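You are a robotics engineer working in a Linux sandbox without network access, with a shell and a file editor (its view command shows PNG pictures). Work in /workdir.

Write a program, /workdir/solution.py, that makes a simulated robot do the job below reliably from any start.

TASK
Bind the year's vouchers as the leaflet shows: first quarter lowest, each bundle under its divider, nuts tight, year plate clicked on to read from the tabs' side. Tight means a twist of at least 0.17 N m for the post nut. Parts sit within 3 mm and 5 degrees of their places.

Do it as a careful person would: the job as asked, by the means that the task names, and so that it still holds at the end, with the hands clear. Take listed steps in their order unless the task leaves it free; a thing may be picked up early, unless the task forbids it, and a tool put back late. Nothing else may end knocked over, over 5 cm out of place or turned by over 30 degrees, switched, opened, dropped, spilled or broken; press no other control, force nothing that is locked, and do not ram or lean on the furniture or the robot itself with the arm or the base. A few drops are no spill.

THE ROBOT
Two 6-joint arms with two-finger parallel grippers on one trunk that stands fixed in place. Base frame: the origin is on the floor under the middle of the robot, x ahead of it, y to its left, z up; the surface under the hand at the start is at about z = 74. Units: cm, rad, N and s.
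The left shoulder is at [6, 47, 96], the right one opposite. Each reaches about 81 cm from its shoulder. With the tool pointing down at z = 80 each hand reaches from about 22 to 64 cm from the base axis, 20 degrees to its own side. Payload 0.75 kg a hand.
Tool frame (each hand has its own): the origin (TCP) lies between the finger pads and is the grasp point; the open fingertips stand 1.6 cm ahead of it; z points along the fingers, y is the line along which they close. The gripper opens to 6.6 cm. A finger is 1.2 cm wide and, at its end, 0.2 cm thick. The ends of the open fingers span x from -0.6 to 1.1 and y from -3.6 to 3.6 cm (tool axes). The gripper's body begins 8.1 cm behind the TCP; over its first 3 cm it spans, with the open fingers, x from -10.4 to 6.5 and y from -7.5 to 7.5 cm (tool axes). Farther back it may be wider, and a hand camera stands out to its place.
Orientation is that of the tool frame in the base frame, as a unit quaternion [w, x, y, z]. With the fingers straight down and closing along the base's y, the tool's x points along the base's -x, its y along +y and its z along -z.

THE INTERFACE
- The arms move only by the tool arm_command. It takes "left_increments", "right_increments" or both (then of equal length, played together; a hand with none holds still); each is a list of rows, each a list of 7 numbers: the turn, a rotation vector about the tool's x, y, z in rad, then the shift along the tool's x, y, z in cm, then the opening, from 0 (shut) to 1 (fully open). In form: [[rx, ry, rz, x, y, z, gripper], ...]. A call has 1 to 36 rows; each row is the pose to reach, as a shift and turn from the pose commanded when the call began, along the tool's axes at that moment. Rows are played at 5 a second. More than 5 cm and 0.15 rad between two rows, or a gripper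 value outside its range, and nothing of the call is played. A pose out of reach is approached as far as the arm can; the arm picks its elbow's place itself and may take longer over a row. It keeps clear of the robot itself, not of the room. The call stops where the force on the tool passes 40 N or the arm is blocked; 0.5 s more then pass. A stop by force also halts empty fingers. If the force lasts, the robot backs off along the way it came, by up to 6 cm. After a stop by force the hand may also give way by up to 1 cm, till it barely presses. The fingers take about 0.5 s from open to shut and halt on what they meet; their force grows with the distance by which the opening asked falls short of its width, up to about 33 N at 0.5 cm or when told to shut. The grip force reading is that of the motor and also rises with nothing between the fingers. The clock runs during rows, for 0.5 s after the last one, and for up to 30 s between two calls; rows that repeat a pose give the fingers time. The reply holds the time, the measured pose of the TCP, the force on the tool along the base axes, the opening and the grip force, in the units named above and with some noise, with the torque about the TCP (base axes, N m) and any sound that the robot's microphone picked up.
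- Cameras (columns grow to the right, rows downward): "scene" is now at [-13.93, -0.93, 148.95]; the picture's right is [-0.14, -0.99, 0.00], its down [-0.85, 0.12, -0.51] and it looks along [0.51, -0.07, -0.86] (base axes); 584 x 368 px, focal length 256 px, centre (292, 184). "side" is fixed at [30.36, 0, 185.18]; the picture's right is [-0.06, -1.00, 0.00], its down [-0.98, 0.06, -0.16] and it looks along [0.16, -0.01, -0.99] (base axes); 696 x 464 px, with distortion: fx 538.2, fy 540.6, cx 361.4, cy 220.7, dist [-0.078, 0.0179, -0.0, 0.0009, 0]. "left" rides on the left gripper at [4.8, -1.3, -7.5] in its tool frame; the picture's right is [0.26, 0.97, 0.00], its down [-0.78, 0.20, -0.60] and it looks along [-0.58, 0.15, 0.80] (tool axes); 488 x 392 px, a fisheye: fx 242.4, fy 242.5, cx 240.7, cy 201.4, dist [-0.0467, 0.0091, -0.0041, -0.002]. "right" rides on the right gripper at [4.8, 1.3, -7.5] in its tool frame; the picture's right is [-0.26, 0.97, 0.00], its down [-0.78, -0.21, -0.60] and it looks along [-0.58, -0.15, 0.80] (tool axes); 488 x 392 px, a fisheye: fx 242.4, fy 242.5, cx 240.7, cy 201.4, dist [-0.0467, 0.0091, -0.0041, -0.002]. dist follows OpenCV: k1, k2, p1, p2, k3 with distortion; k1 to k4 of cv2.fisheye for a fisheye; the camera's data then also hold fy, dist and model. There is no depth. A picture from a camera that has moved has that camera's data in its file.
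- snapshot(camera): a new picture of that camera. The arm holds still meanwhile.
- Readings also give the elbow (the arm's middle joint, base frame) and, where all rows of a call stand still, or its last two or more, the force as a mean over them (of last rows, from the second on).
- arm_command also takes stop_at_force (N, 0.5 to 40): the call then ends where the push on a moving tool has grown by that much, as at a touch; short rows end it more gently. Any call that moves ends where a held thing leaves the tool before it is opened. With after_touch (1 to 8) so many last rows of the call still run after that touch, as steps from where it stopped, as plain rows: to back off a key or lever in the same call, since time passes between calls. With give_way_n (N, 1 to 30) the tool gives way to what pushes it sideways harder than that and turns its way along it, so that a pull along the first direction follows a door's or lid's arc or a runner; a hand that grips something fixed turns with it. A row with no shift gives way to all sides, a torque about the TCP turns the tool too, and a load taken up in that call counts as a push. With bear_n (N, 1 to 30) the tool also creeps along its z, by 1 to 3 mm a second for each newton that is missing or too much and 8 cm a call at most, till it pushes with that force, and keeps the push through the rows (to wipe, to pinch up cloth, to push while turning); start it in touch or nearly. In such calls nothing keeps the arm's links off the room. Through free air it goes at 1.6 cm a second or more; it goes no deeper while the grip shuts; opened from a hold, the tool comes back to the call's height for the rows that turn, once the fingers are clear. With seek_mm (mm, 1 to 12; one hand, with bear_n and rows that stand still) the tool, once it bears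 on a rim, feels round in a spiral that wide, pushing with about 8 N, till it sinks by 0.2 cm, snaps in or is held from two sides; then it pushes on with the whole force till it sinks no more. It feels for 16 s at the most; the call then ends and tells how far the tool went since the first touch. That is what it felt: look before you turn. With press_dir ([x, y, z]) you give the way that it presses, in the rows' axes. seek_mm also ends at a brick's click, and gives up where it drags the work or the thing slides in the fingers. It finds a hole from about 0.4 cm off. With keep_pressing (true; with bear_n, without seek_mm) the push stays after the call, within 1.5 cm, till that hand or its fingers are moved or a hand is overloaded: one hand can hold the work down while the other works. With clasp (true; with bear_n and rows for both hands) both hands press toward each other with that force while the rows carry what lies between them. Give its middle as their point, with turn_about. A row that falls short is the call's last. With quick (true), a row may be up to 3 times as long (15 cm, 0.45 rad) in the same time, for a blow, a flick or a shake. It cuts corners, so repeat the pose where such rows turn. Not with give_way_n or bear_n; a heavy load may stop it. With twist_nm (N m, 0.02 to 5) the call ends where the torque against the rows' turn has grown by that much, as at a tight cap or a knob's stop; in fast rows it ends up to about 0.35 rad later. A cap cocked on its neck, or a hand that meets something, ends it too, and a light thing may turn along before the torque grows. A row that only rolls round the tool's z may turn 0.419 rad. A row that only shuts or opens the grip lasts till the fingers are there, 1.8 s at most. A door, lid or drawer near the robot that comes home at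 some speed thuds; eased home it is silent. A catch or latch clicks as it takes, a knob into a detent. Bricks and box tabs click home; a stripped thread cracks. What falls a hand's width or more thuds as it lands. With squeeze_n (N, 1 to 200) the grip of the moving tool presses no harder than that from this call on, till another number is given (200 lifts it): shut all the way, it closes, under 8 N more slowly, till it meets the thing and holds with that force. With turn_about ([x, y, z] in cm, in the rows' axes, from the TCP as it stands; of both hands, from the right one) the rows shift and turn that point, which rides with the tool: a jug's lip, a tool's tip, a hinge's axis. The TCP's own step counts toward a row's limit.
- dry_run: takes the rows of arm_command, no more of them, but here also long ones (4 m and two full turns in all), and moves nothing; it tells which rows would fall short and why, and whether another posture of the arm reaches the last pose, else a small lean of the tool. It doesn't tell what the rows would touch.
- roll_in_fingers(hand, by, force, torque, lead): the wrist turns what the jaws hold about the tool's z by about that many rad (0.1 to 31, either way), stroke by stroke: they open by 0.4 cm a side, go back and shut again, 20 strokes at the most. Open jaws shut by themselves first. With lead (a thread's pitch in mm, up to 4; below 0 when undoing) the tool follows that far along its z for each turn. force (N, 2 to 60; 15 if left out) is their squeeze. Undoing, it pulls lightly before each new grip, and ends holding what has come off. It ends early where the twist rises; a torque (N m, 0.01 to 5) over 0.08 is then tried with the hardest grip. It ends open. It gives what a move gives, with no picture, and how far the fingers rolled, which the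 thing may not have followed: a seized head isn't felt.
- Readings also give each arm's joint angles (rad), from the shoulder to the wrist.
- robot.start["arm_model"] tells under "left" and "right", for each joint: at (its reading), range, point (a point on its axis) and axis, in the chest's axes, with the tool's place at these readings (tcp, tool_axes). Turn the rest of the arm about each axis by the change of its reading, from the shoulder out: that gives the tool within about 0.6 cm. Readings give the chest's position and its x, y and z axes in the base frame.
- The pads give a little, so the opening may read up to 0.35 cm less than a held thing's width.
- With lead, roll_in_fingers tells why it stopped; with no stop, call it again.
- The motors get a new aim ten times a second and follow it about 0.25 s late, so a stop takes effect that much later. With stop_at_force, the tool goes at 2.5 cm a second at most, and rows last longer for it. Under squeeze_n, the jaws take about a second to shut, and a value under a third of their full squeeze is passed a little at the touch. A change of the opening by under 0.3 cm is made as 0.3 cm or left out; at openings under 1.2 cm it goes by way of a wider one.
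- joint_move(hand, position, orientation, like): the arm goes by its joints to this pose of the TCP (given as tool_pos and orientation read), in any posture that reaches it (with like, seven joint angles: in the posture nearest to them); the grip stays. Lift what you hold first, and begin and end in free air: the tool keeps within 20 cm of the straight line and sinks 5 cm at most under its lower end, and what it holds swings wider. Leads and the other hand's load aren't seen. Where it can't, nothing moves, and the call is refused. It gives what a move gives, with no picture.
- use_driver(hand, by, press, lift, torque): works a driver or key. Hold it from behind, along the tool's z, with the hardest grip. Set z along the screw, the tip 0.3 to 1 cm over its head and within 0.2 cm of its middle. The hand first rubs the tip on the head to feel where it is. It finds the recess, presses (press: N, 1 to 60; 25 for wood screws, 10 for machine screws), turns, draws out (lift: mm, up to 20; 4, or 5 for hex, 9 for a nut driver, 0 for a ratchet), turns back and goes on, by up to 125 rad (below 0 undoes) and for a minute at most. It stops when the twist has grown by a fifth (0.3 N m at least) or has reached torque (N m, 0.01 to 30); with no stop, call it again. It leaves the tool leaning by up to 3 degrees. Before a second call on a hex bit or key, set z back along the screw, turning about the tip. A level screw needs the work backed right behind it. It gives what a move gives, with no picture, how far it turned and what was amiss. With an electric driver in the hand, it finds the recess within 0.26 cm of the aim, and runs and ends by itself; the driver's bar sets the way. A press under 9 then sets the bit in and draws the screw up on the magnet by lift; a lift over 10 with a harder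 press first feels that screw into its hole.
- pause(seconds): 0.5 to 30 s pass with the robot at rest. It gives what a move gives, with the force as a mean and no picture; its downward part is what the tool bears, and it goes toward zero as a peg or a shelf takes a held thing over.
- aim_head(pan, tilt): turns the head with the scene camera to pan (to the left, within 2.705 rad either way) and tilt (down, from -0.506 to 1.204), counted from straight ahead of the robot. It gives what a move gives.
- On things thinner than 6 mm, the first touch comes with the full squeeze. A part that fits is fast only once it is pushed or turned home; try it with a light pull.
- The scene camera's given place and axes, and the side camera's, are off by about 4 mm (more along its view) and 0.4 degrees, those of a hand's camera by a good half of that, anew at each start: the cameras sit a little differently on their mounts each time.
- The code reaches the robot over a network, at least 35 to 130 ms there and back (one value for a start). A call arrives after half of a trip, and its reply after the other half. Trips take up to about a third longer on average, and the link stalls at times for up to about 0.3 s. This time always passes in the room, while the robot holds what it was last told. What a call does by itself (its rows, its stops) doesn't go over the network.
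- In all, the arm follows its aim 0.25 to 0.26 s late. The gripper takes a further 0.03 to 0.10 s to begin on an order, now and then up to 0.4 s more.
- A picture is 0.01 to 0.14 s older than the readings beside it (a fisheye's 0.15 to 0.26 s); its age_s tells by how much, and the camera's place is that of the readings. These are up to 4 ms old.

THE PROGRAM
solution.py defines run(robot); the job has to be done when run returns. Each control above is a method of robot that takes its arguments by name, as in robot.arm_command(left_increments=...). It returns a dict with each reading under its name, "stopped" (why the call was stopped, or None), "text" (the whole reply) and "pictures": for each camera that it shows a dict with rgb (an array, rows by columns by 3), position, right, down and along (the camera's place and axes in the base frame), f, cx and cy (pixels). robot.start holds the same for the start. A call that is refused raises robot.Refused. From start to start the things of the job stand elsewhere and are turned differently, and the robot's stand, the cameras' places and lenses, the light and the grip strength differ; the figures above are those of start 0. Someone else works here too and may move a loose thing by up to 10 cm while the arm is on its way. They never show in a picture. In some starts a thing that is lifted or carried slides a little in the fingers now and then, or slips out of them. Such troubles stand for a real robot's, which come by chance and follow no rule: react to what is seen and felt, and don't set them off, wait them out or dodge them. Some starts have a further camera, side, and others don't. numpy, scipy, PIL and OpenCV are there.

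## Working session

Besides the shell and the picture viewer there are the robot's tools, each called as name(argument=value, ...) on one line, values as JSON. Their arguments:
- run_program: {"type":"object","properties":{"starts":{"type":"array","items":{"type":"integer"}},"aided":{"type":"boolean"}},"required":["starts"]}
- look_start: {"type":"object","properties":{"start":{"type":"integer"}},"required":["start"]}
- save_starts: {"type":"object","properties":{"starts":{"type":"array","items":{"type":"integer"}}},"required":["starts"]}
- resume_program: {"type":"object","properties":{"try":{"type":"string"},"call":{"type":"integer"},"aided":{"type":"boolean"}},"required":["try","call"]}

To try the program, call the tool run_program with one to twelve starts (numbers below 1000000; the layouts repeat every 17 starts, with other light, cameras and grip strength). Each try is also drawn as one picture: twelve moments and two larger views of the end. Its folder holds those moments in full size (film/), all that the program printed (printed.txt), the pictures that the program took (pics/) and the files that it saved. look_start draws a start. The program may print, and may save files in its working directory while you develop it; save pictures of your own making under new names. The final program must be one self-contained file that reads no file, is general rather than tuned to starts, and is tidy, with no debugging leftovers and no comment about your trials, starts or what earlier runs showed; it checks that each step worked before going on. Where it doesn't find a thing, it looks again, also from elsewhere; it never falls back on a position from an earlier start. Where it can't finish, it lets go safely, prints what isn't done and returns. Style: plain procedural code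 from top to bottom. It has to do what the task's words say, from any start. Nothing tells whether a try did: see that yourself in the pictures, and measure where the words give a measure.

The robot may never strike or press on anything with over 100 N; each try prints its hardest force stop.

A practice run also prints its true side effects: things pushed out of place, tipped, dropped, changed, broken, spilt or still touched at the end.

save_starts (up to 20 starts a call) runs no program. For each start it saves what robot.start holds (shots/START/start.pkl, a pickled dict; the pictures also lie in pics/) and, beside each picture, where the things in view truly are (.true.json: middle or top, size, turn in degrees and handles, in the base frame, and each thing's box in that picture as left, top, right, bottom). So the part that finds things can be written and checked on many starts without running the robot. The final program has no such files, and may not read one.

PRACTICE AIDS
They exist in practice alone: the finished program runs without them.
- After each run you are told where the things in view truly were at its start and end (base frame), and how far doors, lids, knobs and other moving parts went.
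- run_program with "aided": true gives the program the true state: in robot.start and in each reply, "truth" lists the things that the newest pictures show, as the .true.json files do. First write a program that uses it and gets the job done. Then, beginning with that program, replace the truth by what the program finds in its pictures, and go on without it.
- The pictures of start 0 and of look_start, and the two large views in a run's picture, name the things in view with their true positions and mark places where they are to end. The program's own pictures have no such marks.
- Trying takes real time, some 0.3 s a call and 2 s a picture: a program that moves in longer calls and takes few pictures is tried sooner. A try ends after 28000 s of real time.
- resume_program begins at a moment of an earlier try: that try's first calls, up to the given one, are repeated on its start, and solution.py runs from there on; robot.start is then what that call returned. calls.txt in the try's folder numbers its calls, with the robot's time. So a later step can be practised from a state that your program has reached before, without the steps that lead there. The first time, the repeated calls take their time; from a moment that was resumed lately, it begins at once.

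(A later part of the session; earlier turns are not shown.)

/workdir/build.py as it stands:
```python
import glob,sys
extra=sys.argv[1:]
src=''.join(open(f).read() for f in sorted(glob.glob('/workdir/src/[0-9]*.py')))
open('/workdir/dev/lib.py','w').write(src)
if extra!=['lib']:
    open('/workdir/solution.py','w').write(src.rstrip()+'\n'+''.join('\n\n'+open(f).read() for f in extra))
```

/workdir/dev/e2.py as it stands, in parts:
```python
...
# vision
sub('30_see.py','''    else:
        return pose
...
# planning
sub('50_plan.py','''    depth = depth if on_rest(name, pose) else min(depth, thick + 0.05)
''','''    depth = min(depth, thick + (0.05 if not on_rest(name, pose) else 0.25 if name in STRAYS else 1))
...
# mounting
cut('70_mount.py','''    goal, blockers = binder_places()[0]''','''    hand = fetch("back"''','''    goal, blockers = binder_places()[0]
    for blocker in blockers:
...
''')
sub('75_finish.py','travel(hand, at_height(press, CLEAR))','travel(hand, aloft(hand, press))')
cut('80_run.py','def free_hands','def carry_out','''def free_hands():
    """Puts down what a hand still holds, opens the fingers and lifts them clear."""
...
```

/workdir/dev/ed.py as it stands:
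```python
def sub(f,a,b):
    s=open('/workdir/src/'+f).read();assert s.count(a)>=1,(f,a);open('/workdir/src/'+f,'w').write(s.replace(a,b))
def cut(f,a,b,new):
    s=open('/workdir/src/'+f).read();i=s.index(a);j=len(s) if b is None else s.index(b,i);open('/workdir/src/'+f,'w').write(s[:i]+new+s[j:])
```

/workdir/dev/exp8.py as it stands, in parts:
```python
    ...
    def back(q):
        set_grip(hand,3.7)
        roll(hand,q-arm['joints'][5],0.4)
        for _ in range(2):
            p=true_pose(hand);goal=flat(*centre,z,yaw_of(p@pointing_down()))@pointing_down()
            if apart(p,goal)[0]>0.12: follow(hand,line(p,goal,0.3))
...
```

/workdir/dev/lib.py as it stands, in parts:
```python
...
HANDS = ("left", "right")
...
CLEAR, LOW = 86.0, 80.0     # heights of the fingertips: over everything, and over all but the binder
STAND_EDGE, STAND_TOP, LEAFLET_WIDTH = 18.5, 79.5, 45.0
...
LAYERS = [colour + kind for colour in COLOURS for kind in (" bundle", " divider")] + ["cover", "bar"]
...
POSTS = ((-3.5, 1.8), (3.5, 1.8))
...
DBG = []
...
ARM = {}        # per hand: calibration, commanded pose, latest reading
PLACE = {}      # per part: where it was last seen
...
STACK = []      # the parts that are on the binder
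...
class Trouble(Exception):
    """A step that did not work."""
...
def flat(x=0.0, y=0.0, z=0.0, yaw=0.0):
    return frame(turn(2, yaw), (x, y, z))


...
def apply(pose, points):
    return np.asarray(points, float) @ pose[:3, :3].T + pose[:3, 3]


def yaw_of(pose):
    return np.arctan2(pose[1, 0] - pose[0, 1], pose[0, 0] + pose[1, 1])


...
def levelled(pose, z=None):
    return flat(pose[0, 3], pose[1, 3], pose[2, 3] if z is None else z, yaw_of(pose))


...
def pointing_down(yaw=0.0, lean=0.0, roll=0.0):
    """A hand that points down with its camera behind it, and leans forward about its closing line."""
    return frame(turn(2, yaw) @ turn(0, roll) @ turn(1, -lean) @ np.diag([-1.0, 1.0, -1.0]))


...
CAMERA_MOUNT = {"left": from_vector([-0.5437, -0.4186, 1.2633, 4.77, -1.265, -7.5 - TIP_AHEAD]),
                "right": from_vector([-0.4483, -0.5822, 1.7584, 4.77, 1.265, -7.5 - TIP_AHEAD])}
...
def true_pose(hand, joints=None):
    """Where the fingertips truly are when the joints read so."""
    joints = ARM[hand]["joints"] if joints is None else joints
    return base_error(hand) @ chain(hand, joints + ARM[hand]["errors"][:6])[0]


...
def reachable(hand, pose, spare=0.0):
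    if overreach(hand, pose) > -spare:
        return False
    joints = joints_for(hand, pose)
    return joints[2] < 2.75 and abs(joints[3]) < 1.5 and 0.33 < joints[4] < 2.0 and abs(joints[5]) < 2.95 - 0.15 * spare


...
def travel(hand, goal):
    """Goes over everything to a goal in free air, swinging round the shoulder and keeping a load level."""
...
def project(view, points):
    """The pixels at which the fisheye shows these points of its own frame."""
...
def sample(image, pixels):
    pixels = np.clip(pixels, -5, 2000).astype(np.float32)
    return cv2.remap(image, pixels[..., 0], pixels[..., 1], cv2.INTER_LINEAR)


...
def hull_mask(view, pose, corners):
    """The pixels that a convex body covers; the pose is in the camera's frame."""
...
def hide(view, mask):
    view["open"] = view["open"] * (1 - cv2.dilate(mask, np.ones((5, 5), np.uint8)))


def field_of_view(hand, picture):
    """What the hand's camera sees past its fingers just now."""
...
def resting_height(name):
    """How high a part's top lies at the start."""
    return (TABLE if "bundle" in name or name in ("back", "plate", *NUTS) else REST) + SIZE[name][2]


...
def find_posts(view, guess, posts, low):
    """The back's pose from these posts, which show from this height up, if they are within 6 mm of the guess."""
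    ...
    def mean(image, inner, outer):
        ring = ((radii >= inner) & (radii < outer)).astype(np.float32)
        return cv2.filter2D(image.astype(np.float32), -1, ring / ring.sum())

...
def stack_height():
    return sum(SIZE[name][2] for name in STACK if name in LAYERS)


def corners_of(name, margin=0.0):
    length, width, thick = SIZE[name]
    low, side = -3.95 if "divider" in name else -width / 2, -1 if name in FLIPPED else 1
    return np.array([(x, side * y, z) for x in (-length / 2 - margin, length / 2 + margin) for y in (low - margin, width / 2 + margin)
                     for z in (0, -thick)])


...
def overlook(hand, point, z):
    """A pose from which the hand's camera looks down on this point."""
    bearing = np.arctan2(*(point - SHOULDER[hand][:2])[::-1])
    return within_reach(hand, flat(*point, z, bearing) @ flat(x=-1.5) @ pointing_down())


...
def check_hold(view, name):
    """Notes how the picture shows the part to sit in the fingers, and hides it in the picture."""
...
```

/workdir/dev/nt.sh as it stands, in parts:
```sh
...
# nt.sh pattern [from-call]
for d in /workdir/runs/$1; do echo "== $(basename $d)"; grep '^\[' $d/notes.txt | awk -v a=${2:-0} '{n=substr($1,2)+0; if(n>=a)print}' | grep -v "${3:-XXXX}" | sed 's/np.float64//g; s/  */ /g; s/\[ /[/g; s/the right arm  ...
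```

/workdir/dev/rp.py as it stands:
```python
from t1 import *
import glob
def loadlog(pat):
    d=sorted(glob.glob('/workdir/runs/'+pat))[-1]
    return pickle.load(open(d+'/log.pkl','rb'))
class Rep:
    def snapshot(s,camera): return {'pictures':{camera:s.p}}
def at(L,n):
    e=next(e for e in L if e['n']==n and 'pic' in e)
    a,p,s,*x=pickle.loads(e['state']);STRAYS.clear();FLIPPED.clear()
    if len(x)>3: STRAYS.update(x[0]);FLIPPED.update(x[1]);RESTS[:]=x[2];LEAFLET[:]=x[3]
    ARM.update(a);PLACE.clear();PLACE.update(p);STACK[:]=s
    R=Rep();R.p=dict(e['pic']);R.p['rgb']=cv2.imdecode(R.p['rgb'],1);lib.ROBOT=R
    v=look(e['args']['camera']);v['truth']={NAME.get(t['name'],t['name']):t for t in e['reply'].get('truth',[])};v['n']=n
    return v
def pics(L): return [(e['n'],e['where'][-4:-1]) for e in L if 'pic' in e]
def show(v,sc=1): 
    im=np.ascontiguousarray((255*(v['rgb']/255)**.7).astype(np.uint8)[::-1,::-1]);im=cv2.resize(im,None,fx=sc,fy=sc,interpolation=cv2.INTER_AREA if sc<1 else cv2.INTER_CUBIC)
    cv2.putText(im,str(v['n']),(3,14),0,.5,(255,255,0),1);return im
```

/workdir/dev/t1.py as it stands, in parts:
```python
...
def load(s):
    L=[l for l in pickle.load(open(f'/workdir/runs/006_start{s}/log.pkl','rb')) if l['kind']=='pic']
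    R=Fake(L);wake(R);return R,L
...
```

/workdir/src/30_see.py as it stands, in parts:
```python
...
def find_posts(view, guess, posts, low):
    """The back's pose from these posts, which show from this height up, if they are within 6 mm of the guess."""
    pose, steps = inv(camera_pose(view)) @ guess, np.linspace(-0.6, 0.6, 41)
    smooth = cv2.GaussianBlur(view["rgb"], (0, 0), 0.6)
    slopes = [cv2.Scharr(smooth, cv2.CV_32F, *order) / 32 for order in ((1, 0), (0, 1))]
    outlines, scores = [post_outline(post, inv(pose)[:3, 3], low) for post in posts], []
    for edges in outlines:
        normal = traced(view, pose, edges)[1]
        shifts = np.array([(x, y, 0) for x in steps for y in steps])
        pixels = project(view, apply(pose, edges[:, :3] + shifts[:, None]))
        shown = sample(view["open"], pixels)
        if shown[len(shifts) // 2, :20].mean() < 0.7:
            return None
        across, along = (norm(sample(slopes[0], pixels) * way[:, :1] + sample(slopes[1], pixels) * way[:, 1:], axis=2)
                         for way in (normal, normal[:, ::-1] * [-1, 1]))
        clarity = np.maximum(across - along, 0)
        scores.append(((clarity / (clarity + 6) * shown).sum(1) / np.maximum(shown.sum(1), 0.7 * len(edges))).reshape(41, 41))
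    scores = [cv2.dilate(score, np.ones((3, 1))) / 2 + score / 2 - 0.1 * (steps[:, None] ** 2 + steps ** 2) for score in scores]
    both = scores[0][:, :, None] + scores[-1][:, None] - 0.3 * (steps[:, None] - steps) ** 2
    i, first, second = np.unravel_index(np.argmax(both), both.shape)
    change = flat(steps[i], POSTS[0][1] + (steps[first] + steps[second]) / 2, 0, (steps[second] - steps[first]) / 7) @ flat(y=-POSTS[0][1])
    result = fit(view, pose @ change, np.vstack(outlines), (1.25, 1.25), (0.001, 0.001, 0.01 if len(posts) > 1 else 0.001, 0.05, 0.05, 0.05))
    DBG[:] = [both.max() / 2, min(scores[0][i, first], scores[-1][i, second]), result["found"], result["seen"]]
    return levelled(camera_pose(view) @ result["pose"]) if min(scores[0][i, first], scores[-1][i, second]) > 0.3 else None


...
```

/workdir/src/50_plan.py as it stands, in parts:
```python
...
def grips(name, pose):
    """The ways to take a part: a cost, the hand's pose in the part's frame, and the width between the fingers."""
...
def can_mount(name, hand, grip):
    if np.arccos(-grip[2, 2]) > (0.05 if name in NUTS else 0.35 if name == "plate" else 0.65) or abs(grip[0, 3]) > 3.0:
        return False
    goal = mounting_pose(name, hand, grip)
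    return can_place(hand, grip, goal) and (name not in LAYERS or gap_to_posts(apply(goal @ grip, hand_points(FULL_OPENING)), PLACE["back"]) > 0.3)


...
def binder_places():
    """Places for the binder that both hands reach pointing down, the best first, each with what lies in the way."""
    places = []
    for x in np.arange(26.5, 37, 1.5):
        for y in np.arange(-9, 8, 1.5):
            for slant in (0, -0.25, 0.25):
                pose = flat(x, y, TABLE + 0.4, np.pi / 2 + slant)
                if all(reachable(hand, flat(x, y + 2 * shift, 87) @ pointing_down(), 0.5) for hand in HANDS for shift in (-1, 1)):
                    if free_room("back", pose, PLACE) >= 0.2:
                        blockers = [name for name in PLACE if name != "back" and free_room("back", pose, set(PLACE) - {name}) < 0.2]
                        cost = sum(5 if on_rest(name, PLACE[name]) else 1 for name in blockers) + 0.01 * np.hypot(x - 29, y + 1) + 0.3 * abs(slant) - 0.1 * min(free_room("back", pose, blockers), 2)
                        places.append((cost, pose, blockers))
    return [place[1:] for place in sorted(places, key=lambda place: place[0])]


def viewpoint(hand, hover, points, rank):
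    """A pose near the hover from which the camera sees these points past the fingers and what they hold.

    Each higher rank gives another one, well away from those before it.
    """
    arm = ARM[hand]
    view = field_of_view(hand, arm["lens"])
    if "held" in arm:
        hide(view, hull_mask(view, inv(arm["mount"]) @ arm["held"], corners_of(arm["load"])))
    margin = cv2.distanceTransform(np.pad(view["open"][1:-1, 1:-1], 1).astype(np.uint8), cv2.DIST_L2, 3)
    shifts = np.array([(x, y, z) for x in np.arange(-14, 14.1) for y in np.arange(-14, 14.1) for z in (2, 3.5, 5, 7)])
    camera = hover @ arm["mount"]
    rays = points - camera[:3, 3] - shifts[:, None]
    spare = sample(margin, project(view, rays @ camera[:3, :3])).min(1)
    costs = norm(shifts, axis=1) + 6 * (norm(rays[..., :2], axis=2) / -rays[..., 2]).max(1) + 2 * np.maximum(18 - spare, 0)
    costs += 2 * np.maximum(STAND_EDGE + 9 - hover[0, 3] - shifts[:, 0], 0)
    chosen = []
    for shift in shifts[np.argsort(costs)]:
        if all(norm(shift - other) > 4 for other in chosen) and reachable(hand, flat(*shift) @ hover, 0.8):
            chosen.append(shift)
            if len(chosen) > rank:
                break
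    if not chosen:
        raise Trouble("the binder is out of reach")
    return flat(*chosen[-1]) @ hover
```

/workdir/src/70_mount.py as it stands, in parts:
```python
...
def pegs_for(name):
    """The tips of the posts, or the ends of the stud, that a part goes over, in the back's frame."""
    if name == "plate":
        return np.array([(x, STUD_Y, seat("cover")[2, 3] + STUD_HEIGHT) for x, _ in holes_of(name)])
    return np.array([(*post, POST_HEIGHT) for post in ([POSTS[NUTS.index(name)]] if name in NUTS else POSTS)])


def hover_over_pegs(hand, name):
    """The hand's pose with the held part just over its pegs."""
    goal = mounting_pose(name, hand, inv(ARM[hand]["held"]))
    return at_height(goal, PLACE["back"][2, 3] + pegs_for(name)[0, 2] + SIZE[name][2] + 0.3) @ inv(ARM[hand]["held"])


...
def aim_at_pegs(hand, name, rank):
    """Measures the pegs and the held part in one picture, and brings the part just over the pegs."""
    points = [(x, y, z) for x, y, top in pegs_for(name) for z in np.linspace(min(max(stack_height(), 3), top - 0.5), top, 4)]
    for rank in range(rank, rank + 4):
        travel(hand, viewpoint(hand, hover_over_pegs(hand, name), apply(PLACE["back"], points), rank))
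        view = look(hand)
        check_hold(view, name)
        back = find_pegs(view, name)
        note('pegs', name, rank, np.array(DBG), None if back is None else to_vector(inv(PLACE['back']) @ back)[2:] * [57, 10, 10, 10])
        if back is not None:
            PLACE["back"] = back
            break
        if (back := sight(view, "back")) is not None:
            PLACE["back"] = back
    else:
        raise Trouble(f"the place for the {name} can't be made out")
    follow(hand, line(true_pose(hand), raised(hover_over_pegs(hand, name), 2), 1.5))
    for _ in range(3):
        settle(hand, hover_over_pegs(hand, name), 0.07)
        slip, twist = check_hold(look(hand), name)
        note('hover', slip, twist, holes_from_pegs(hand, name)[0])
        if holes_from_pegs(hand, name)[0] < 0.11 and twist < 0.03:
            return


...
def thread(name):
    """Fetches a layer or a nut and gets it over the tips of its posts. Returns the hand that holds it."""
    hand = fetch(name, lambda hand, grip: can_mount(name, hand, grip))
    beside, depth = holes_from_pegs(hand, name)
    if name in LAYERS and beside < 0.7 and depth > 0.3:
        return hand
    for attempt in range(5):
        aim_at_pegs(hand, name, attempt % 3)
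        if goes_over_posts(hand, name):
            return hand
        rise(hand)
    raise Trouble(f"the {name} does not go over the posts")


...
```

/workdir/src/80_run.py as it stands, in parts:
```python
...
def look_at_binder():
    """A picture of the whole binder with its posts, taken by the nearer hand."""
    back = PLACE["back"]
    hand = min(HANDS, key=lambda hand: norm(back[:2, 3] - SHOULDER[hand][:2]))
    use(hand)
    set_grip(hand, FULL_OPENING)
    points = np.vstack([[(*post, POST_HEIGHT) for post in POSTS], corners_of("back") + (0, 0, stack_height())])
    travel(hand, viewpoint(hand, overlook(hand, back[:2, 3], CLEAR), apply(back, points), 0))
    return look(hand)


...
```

View /workdir/pics/a.png

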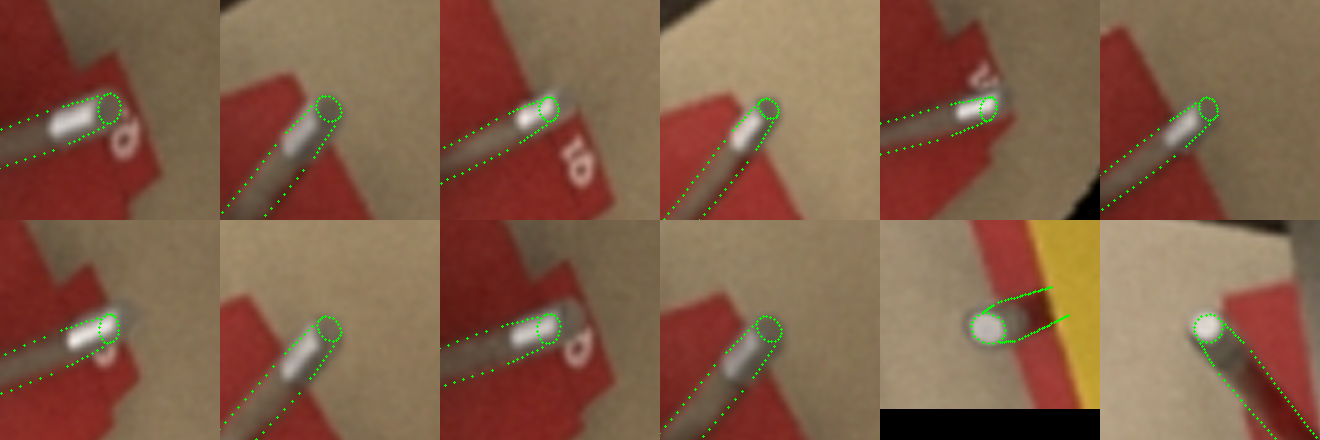

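```bash
cd /workdir/dev; cat > e3.py <<'EOF'
from ed import *
cut('50_plan.py','def viewpoint',None,'''def viewpoints(hand, hover, points):
    """Poses near the hover from which the camera looks steeply on these points, past the fingers and what they hold."""
    arm = ARM[hand]
    view = field_of_view(hand, arm["lens"])
    if "held" in arm:
        hide(view, hull_mask(view, inv(arm["mount"]) @ arm["held"], corners_of(arm["load"])))
    margin = cv2.distanceTransform(np.pad(view["open"][1:-1, 1:-1], 1).astype(np.uint8), cv2.DIST_L2, 3)
    shifts = np.array([(x, y, z) for x in np.arange(-14, 14.1) for y in np.arange(-14, 14.1) for z in (2, 3.5, 5, 7)])
    camera = hover @ arm["mount"]
    rays = points - camera[:3, 3] - shifts[:, None]
    spare = sample(margin, project(view, rays @ camera[:3, :3])).min(1)
    costs = 0.6 * norm(shifts, axis=1) + 14 * (norm(rays[..., :2], axis=2) / -rays[..., 2]).max(1) + 1.5 * np.maximum(18 - spare, 0)
    costs += 1.5 * np.maximum(STAND_EDGE + 9 - hover[0, 3] - shifts[:, 0], 0)
    chosen = []
    for index in np.argsort(costs):
        if len(chosen) == 4 or chosen and costs[index] > costs[chosen[0]] + 9:
            break
        if all(norm(shifts[index] - shifts[other]) > 2.9 for other in chosen) and reachable(hand, flat(*shifts[index]) @ hover, 0.6):
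            chosen.append(index)
    if not chosen:
        raise Trouble("the binder is out of reach")
    DBG[:] = [(*shifts[i], int(spare[i]), round(float((norm(rays[i, :, :2], axis=1) / -rays[i, :, 2]).max()), 2)) for i in chosen]
    return [flat(*shifts[index]) @ hover for index in chosen]
''')
sub('50_plan.py','for x in np.arange(26.5, 37, 1.5):','for x in np.arange(26.5, 32, 1.5):')
sub('70_mount.py','''        travel(hand, viewpoint(hand, hover_over_pegs(hand, name), apply(PLACE["back"], points), rank))
''','''        poses = viewpoints(hand, hover_over_pegs(hand, name), apply(PLACE["back"], points))
        travel(hand, poses[rank % len(poses)])
''')
sub('70_mount.py','aim_at_pegs(hand, name, attempt % 3)','aim_at_pegs(hand, name, attempt)')
sub('75_finish.py','aim_at_pegs(hand, name, attempt % 3)','aim_at_pegs(hand, name, attempt)')
sub('80_run.py','viewpoint(hand, overlook(hand, back[:2, 3], CLEAR), apply(back, points), 0))','viewpoints(hand, overlook(hand, back[:2, 3], CLEAR), apply(back, points))[0])')
EOF
python3 e3.py; cd ..; python3 build.py lib; cd dev; cat > u4.py <<'EOF'
from rp import *
L=loadlog('030_start7');v=at(L,533);lens=v['picture']
for h in HANDS: ARM[h].update(errors=np.zeros(12),mount=CAMERA_MOUNT[h],lens=lens)
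for bx,by in ((28,-1.5),(31,4.5)):
  PLACE['back']=flat(bx,by,74.4,np.pi/2)
  for name,k in (('yellow bundle',2),('blue divider',7)):
    STACK[:]=LAYERS[:k];seen=set()
    for cost,g,w in grips(name,flat(z=resting_height(name))):
        lean=round(np.arccos(-g[2,2]),2)
        for h in HANDS:
            key=(h,lean,round(yaw_of(g@pointing_down())))
            if key in seen or lean not in (0,.3,.6) or not can_mount(name,h,g): continue
            seen.add(key);ARM[h].update(held=inv(g),load=name,gap=5.6)
            points=[(x,y,z) for x,y,top in pegs_for(name) for z in np.linspace(min(max(stack_height(),3),top-.5),top,4)]
            viewpoints(h,hover_over_pegs(h,name),apply(PLACE['back'],points))
            print(bx,name[:8],h[0],lean,key[2],' '.join('(%d,%d,%.1f|%d %.2f)'%d for d in DBG))
EOF
python3 u4.py | sed 's/np.float64//g'
```

```text
28 yellow b l 0.0 0 (8,4,2.0|21 1.00) (10,4,5.0|25 0.93) (11,2,7.0|22 0.91) (11,6,7.0|20 0.90)
28 yellow b r 0.0 0 (6,2,7.0|20 0.53) (9,2,7.0|20 0.67)
28 yellow b l 0.0 3 (5,-2,5.0|13 0.55)
28 yellow b r 0.0 3 (8,-4,2.0|21 1.00) (9,-4,5.0|17 0.86) (11,-3,7.0|23 0.89) (11,-6,7.0|20 0.90)
28 yellow b r 0.3 0 (7,-1,7.0|16 0.90) (10,-2,7.0|18 1.07) (5,0,5.0|10 0.89)
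28 yellow b l 0.3 0 (0,6,5.0|0 0.36) (0,6,2.0|0 0.47) (-1,4,7.0|0 0.38) (0,3,3.5|0 0.61)
28 yellow b l 0.3 3 (8,2,7.0|18 0.99) (11,2,7.0|20 1.12) (6,0,5.0|10 0.93)
28 yellow b r 0.3 3 (9,-2,2.0|15 1.45) (0,-7,5.0|0 0.36) (-1,-7,2.0|0 0.41) (-1,-5,7.0|0 0.38)
28 yellow b r 0.6 0 (9,-5,7.0|18 1.53) (12,-5,7.0|18 1.65) (7,-4,5.0|13 1.64)
28 yellow b l 0.6 3 (9,5,7.0|17 1.53) (12,5,7.0|18 1.65) (7,4,5.0|12 1.64) (0,-9,7.0|0 0.29)
28 blue div l 0.0 0 (5,4,2.0|18 0.82) (7,4,5.0|21 0.78) (8,6,7.0|19 0.77) (9,3,7.0|28 0.82)
28 blue div r 0.0 0 (5,2,7.0|18 0.51) (8,2,7.0|19 0.65) (11,1,7.0|18 0.84)
28 blue div l 0.0 3 (4,-2,7.0|10 0.47) (6,-2,3.5|6 0.71)
28 blue div r 0.0 3 (5,-4,2.0|18 0.82) (7,-4,5.0|21 0.78) (8,-6,7.0|19 0.77) (9,-3,7.0|28 0.82)
28 blue div r 0.3 0 (7,-1,7.0|19 0.95) (10,-1,7.0|21 1.08)
28 blue div l 0.3 0 (6,2,2.0|17 1.24) (7,3,5.0|10 0.96)
28 blue div l 0.3 3 (7,1,7.0|19 0.95) (10,1,7.0|21 1.08)
28 blue div r 0.3 3 (8,-3,5.0|20 1.08) (6,-3,2.0|17 1.25)
28 blue div r 0.6 0 (6,-2,5.0|18 1.55) (7,-4,7.0|22 1.48) (10,-3,7.0|17 1.53) (10,-6,7.0|19 1.74)
28 blue div l 0.6 3 (6,2,5.0|17 1.55) (7,4,7.0|23 1.48) (10,3,7.0|17 1.53) (10,6,7.0|18 1.74)
31 yellow b l 0.0 0 (8,4,2.0|21 1.00) (10,4,5.0|25 0.93) (11,2,7.0|22 0.91) (11,6,7.0|20 0.90)
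31 yellow b r 0.0 0 (-11,4,2.0|19 0.95) (-13,4,5.0|20 0.89) (-1,1,3.5|0 0.52) (-14,2,7.0|17 0.88)
31 yellow b l 0.0 3 (6,-2,7.0|19 0.53) (9,-2,7.0|19 0.67)
31 yellow b r 0.0 3 (8,-4,2.0|21 1.00) (9,-5,5.0|17 0.87) (-10,-2,7.0|19 0.54) (10,-7,7.0|14 0.86)
31 yellow b l 0.3 0 (10,2,3.5|21 1.33) (-10,-1,7.0|16 0.88)
31 yellow b r 0.3 0 (7,-1,7.0|16 0.90) (10,-2,7.0|18 1.07) (5,0,5.0|10 0.89)
31 yellow b l 0.3 3 (8,2,7.0|18 0.99) (11,2,7.0|20 1.12) (6,0,5.0|10 0.93)
31 yellow b r 0.6 0 (9,-5,7.0|18 1.53) (12,-5,7.0|18 1.65) (7,-4,5.0|13 1.64)
31 yellow b l 0.6 0 (-3,7,7.0|0 0.29) (-3,7,3.5|0 0.40) (0,7,7.0|0 0.38) (-1,5,5.0|0 0.52)
31 yellow b l 0.6 3 (9,5,7.0|17 1.53) (12,5,7.0|18 1.65) (7,4,5.0|12 1.64) (0,-9,7.0|0 0.29)
31 blue div l 0.0 0 (5,4,2.0|18 0.82) (7,4,5.0|21 0.78) (8,6,7.0|19 0.77) (9,3,7.0|28 0.82)
31 blue div r 0.0 0 (-11,4,2.0|18 1.02) (-13,4,5.0|21 0.94) (-1,1,3.5|0 0.56) (-3,1,7.0|0 0.46)
31 blue div l 0.0 3 (5,-2,7.0|17 0.51) (8,-2,7.0|18 0.65) (11,-1,7.0|18 0.84)
31 blue div r 0.0 3 (5,-4,2.0|18 0.82) (7,-4,5.0|21 0.78) (8,-6,7.0|19 0.77) (10,-5,5.0|18 0.99)
31 blue div l 0.3 0 (8,3,5.0|21 1.08) (6,3,2.0|17 1.25)
31 blue div r 0.3 0 (7,-1,7.0|19 0.95) (10,-1,7.0|21 1.08)
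31 blue div l 0.3 3 (7,1,7.0|19 0.95) (10,1,7.0|21 1.08)
31 blue div r 0.6 0 (6,-2,5.0|18 1.55) (7,-4,7.0|22 1.48) (10,-3,7.0|17 1.53) (10,-6,7.0|19 1.74)
31 blue div l 0.6 0 (-3,7,7.0|0 0.31) (-3,7,3.5|0 0.44) (0,7,7.0|0 0.40) (-1,5,5.0|0 0.56)
31 blue div l 0.6 3 (6,2,5.0|17 1.55) (7,4,7.0|23 1.48) (10,3,7.0|17 1.53) (10,6,7.0|18 1.74)
```

```bash
cd /workdir/dev; cat > u5.py <<'EOF'
from rp import *
D=[]
for pat in ['027_start13','027_start22','027_start34','029_start3','029_start6','029_start9','030_start7','030_start14']:
    L=loadlog(pat)
    for i,e in enumerate(L):
        if 'pic' in e and e['where'][-2:]==['aim_at_pegs','look'] and 'travel' in L[i-1]['where']:
            v=at(L,e['n']);h=v['hand']
            if 'held' not in ARM[h] or 'back' not in v['truth'] or 'bar' in STACK: continue
            name=ARM[h].get('load')
            if name is None:
                P=true_pose(h,v['joints'])@ARM[h]['held'];name=min((n for n in v['truth'] if n in LAYERS),key=lambda n:norm(np.array(v['truth'][n]['centre'])-P[:3,3]))
            try: check_hold(v,name)
            except Trouble: continue
            t=v['truth']['back'];v.pop('shades');v.pop('truth');v['picture'].pop('rgb',None);v['rgb']=v['rgb'].astype(np.uint8);v.pop('tones')
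            D.append((pat,e['n'],v,pickle.dumps(ARM),PLACE['back'].copy(),list(STACK),t['centre'],t['yaw']))
pickle.dump(D,open('pegs.pkl','wb'));print(len(D))
EOF
python3 u5.py; cat > u6.py <<'EOF'
from rp import *
D=pickle.load(open('pegs.pkl','rb'));out={}
for pat,n,v,a,b,s,c,yaw in D:
    ARM.update(pickle.loads(a));STACK[:]=s;v['rgb']=v['rgb'].astype(np.float32);r=[]
    for dy in (0,1.2,-1.2):
        g=levelled(b);g=g@flat(0,1.8)@flat(yaw=np.radians(yaw+dy)-yaw_of(g))@flat(0,-1.8)
        p=find_posts(v,g,POSTS,stack_height());r.append(np.nan if p is None else np.degrees(yaw_of(p))-yaw)
    out.setdefault(pat,[]).append('%d:%s'%(n,'%.1f'%r[0] if np.ptp(r)<.5 else '/'.join('%.1f'%x for x in r)))
for k,x in out.items(): print(k[4:],' '.join(x))
EOF
python3 u6.py
```

```text
79
start13 74:0.4 87:0.1 118:0.6 130:-0.8 180:-0.5 216:-0.5 244:-0.5 275:-0.5 308:-0.5 337:0.7 370:-0.4 401:-0.5
start22 69:0.3
start34 101:1.6/1.9/-0.3 124:nan/nan/nan 126:nan/nan/nan 128:nan/nan/nan 130:nan/nan/nan 160:-0.9/-0.6/-1.2 223:-1.5 236:nan/nan/nan 238:nan/nan/nan 240:nan/nan/nan 242:nan/nan/nan 268:0.3/3.8/0.1 282:nan/nan/nan 284:nan/nan/nan 286:nan/nan/nan 288:nan/nan/nan 316:-0.3/1.2/-1.0 330:nan/nan/nan 332:nan/nan/nan 334:-1.4/0.8/-1.4 336:nan/nan/nan
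start3 95:0.3
start6 116:0.1
start9 110:0.1
start7 67:0.8 130:0.7 160:0.4/0.5/-0.6 277:0.2 294:nan/nan/nan 296:nan/nan/nan 298:nan/nan/nan 300:nan/nan/nan 329:0.3 344:-2.8/0.5/-3.2 355:nan/nan/nan 357:0.1 440:-0.2 468:-2.2/0.7/-2.4 481:-2.5/0.5/-2.6 496:nan/nan/nan 498:nan/nan/nan 500:nan/nan/nan 502:nan/nan/nan 533:0.8/0.8/-3.0 548:-3.1/0.8/-3.2 561:nan/nan/nan 563:nan/nan/nan 566:0.3 581:-0.1/-0.1/-3.0 592:-3.1/0.4/-3.1 633:-0.4/2.6/-3.4 646:-0.4/1.1/-1.0 657:0.2 697:0.3 725:-0.6/0.7/-0.6 754:nan/nan/nan 756:nan/nan/nan 759:nan/nan/nan 761:nan/nan/nan 794:0.2
start14 112:-0.2 166:-0.2 179:nan/nan/nan 181:0.6 253:0.7 316:0.9
```

```bash
cd /workdir/dev; cp ../src/30_see.py /tmp/see_old.py; for w in 2 3.5; do cp /tmp/see_old.py ../src/30_see.py; python3 - <<EOF
from ed import *
sub('30_see.py','''    smooth = cv2.GaussianBlur(view["rgb"], (0, 0), 0.6)
''','''    logs = np.log(cv2.GaussianBlur(view["rgb"], (0, 0), 0.6) + 20)
    smooth = 120 * ($w * logs - ($w - 1) * logs.mean(2, keepdims=True))
''')
EOF
(cd ..; python3 build.py lib); echo w=$w; python3 u6.py | grep -v start34 | sed 's/[0-9]*:nan.nan.nan //g'; done; cp /tmp/see_old.py ../src/30_see.py
```

```text
w=2
start13 74:0.4 87:0.1 118:0.4 130:-0.8 180:-0.6/-0.6/-1.4 216:-0.6 244:-0.5 275:-0.5 308:-0.5 337:0.7 370:-0.4 401:-0.5
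start22 69:0.3
start3 95:0.3
start6 116:0.1
start9 110:0.1
start7 67:0.8 130:0.7 160:0.2 277:0.1 329:0.3 344:0.5/0.5/-3.0 357:0.1 440:-0.2 468:-1.7/0.7/-2.2 481:0.5/1.2/-2.6 533:0.8 548:0.3/0.6/-3.1 566:0.3 581:-0.1/3.3/-3.1 592:-2.2/0.9/-2.3 633:-0.3/2.6/-3.0 646:-0.5/1.0/-0.9 657:0.2 697:0.3 725:0.7/1.0/-0.5 794:-0.2/0.3/-0.4
start14 112:-0.2 166:-0.2 181:0.6 253:0.7 316:0.9
w=3.5
start13 74:0.4 87:0.1 118:0.2/0.7/0.2 130:-0.8/-0.2/-0.9 180:-0.6/-0.6/-1.4 216:-0.6 244:-0.5 275:-0.5 308:-0.5 337:0.1/0.7/0.6 370:-0.4 401:-0.5
start22 69:0.3
start3 95:0.3
start6 116:0.2
start9 110:0.1
start7 67:0.7 130:0.7 160:0.4/0.4/-0.3 277:0.2 329:0.2/0.3/-3.3 344:0.5/0.5/-3.0 357:0.1 440:-0.1 468:0.6/0.7/-2.2 481:0.3/1.0/-3.1 533:0.5 548:0.1/0.7/-3.2 566:0.3 581:-0.5/-0.2/-3.1 592:-2.2/0.4/-2.0 633:-0.2/2.5/-0.5 646:-0.3/1.0/-0.6 657:0.2 697:0.3 725:0.5/0.6/-0.4 794:0.2/0.6/-0.1
start14 112:-0.2 166:-0.2 181:0.6 253:0.7 316:0.9
```

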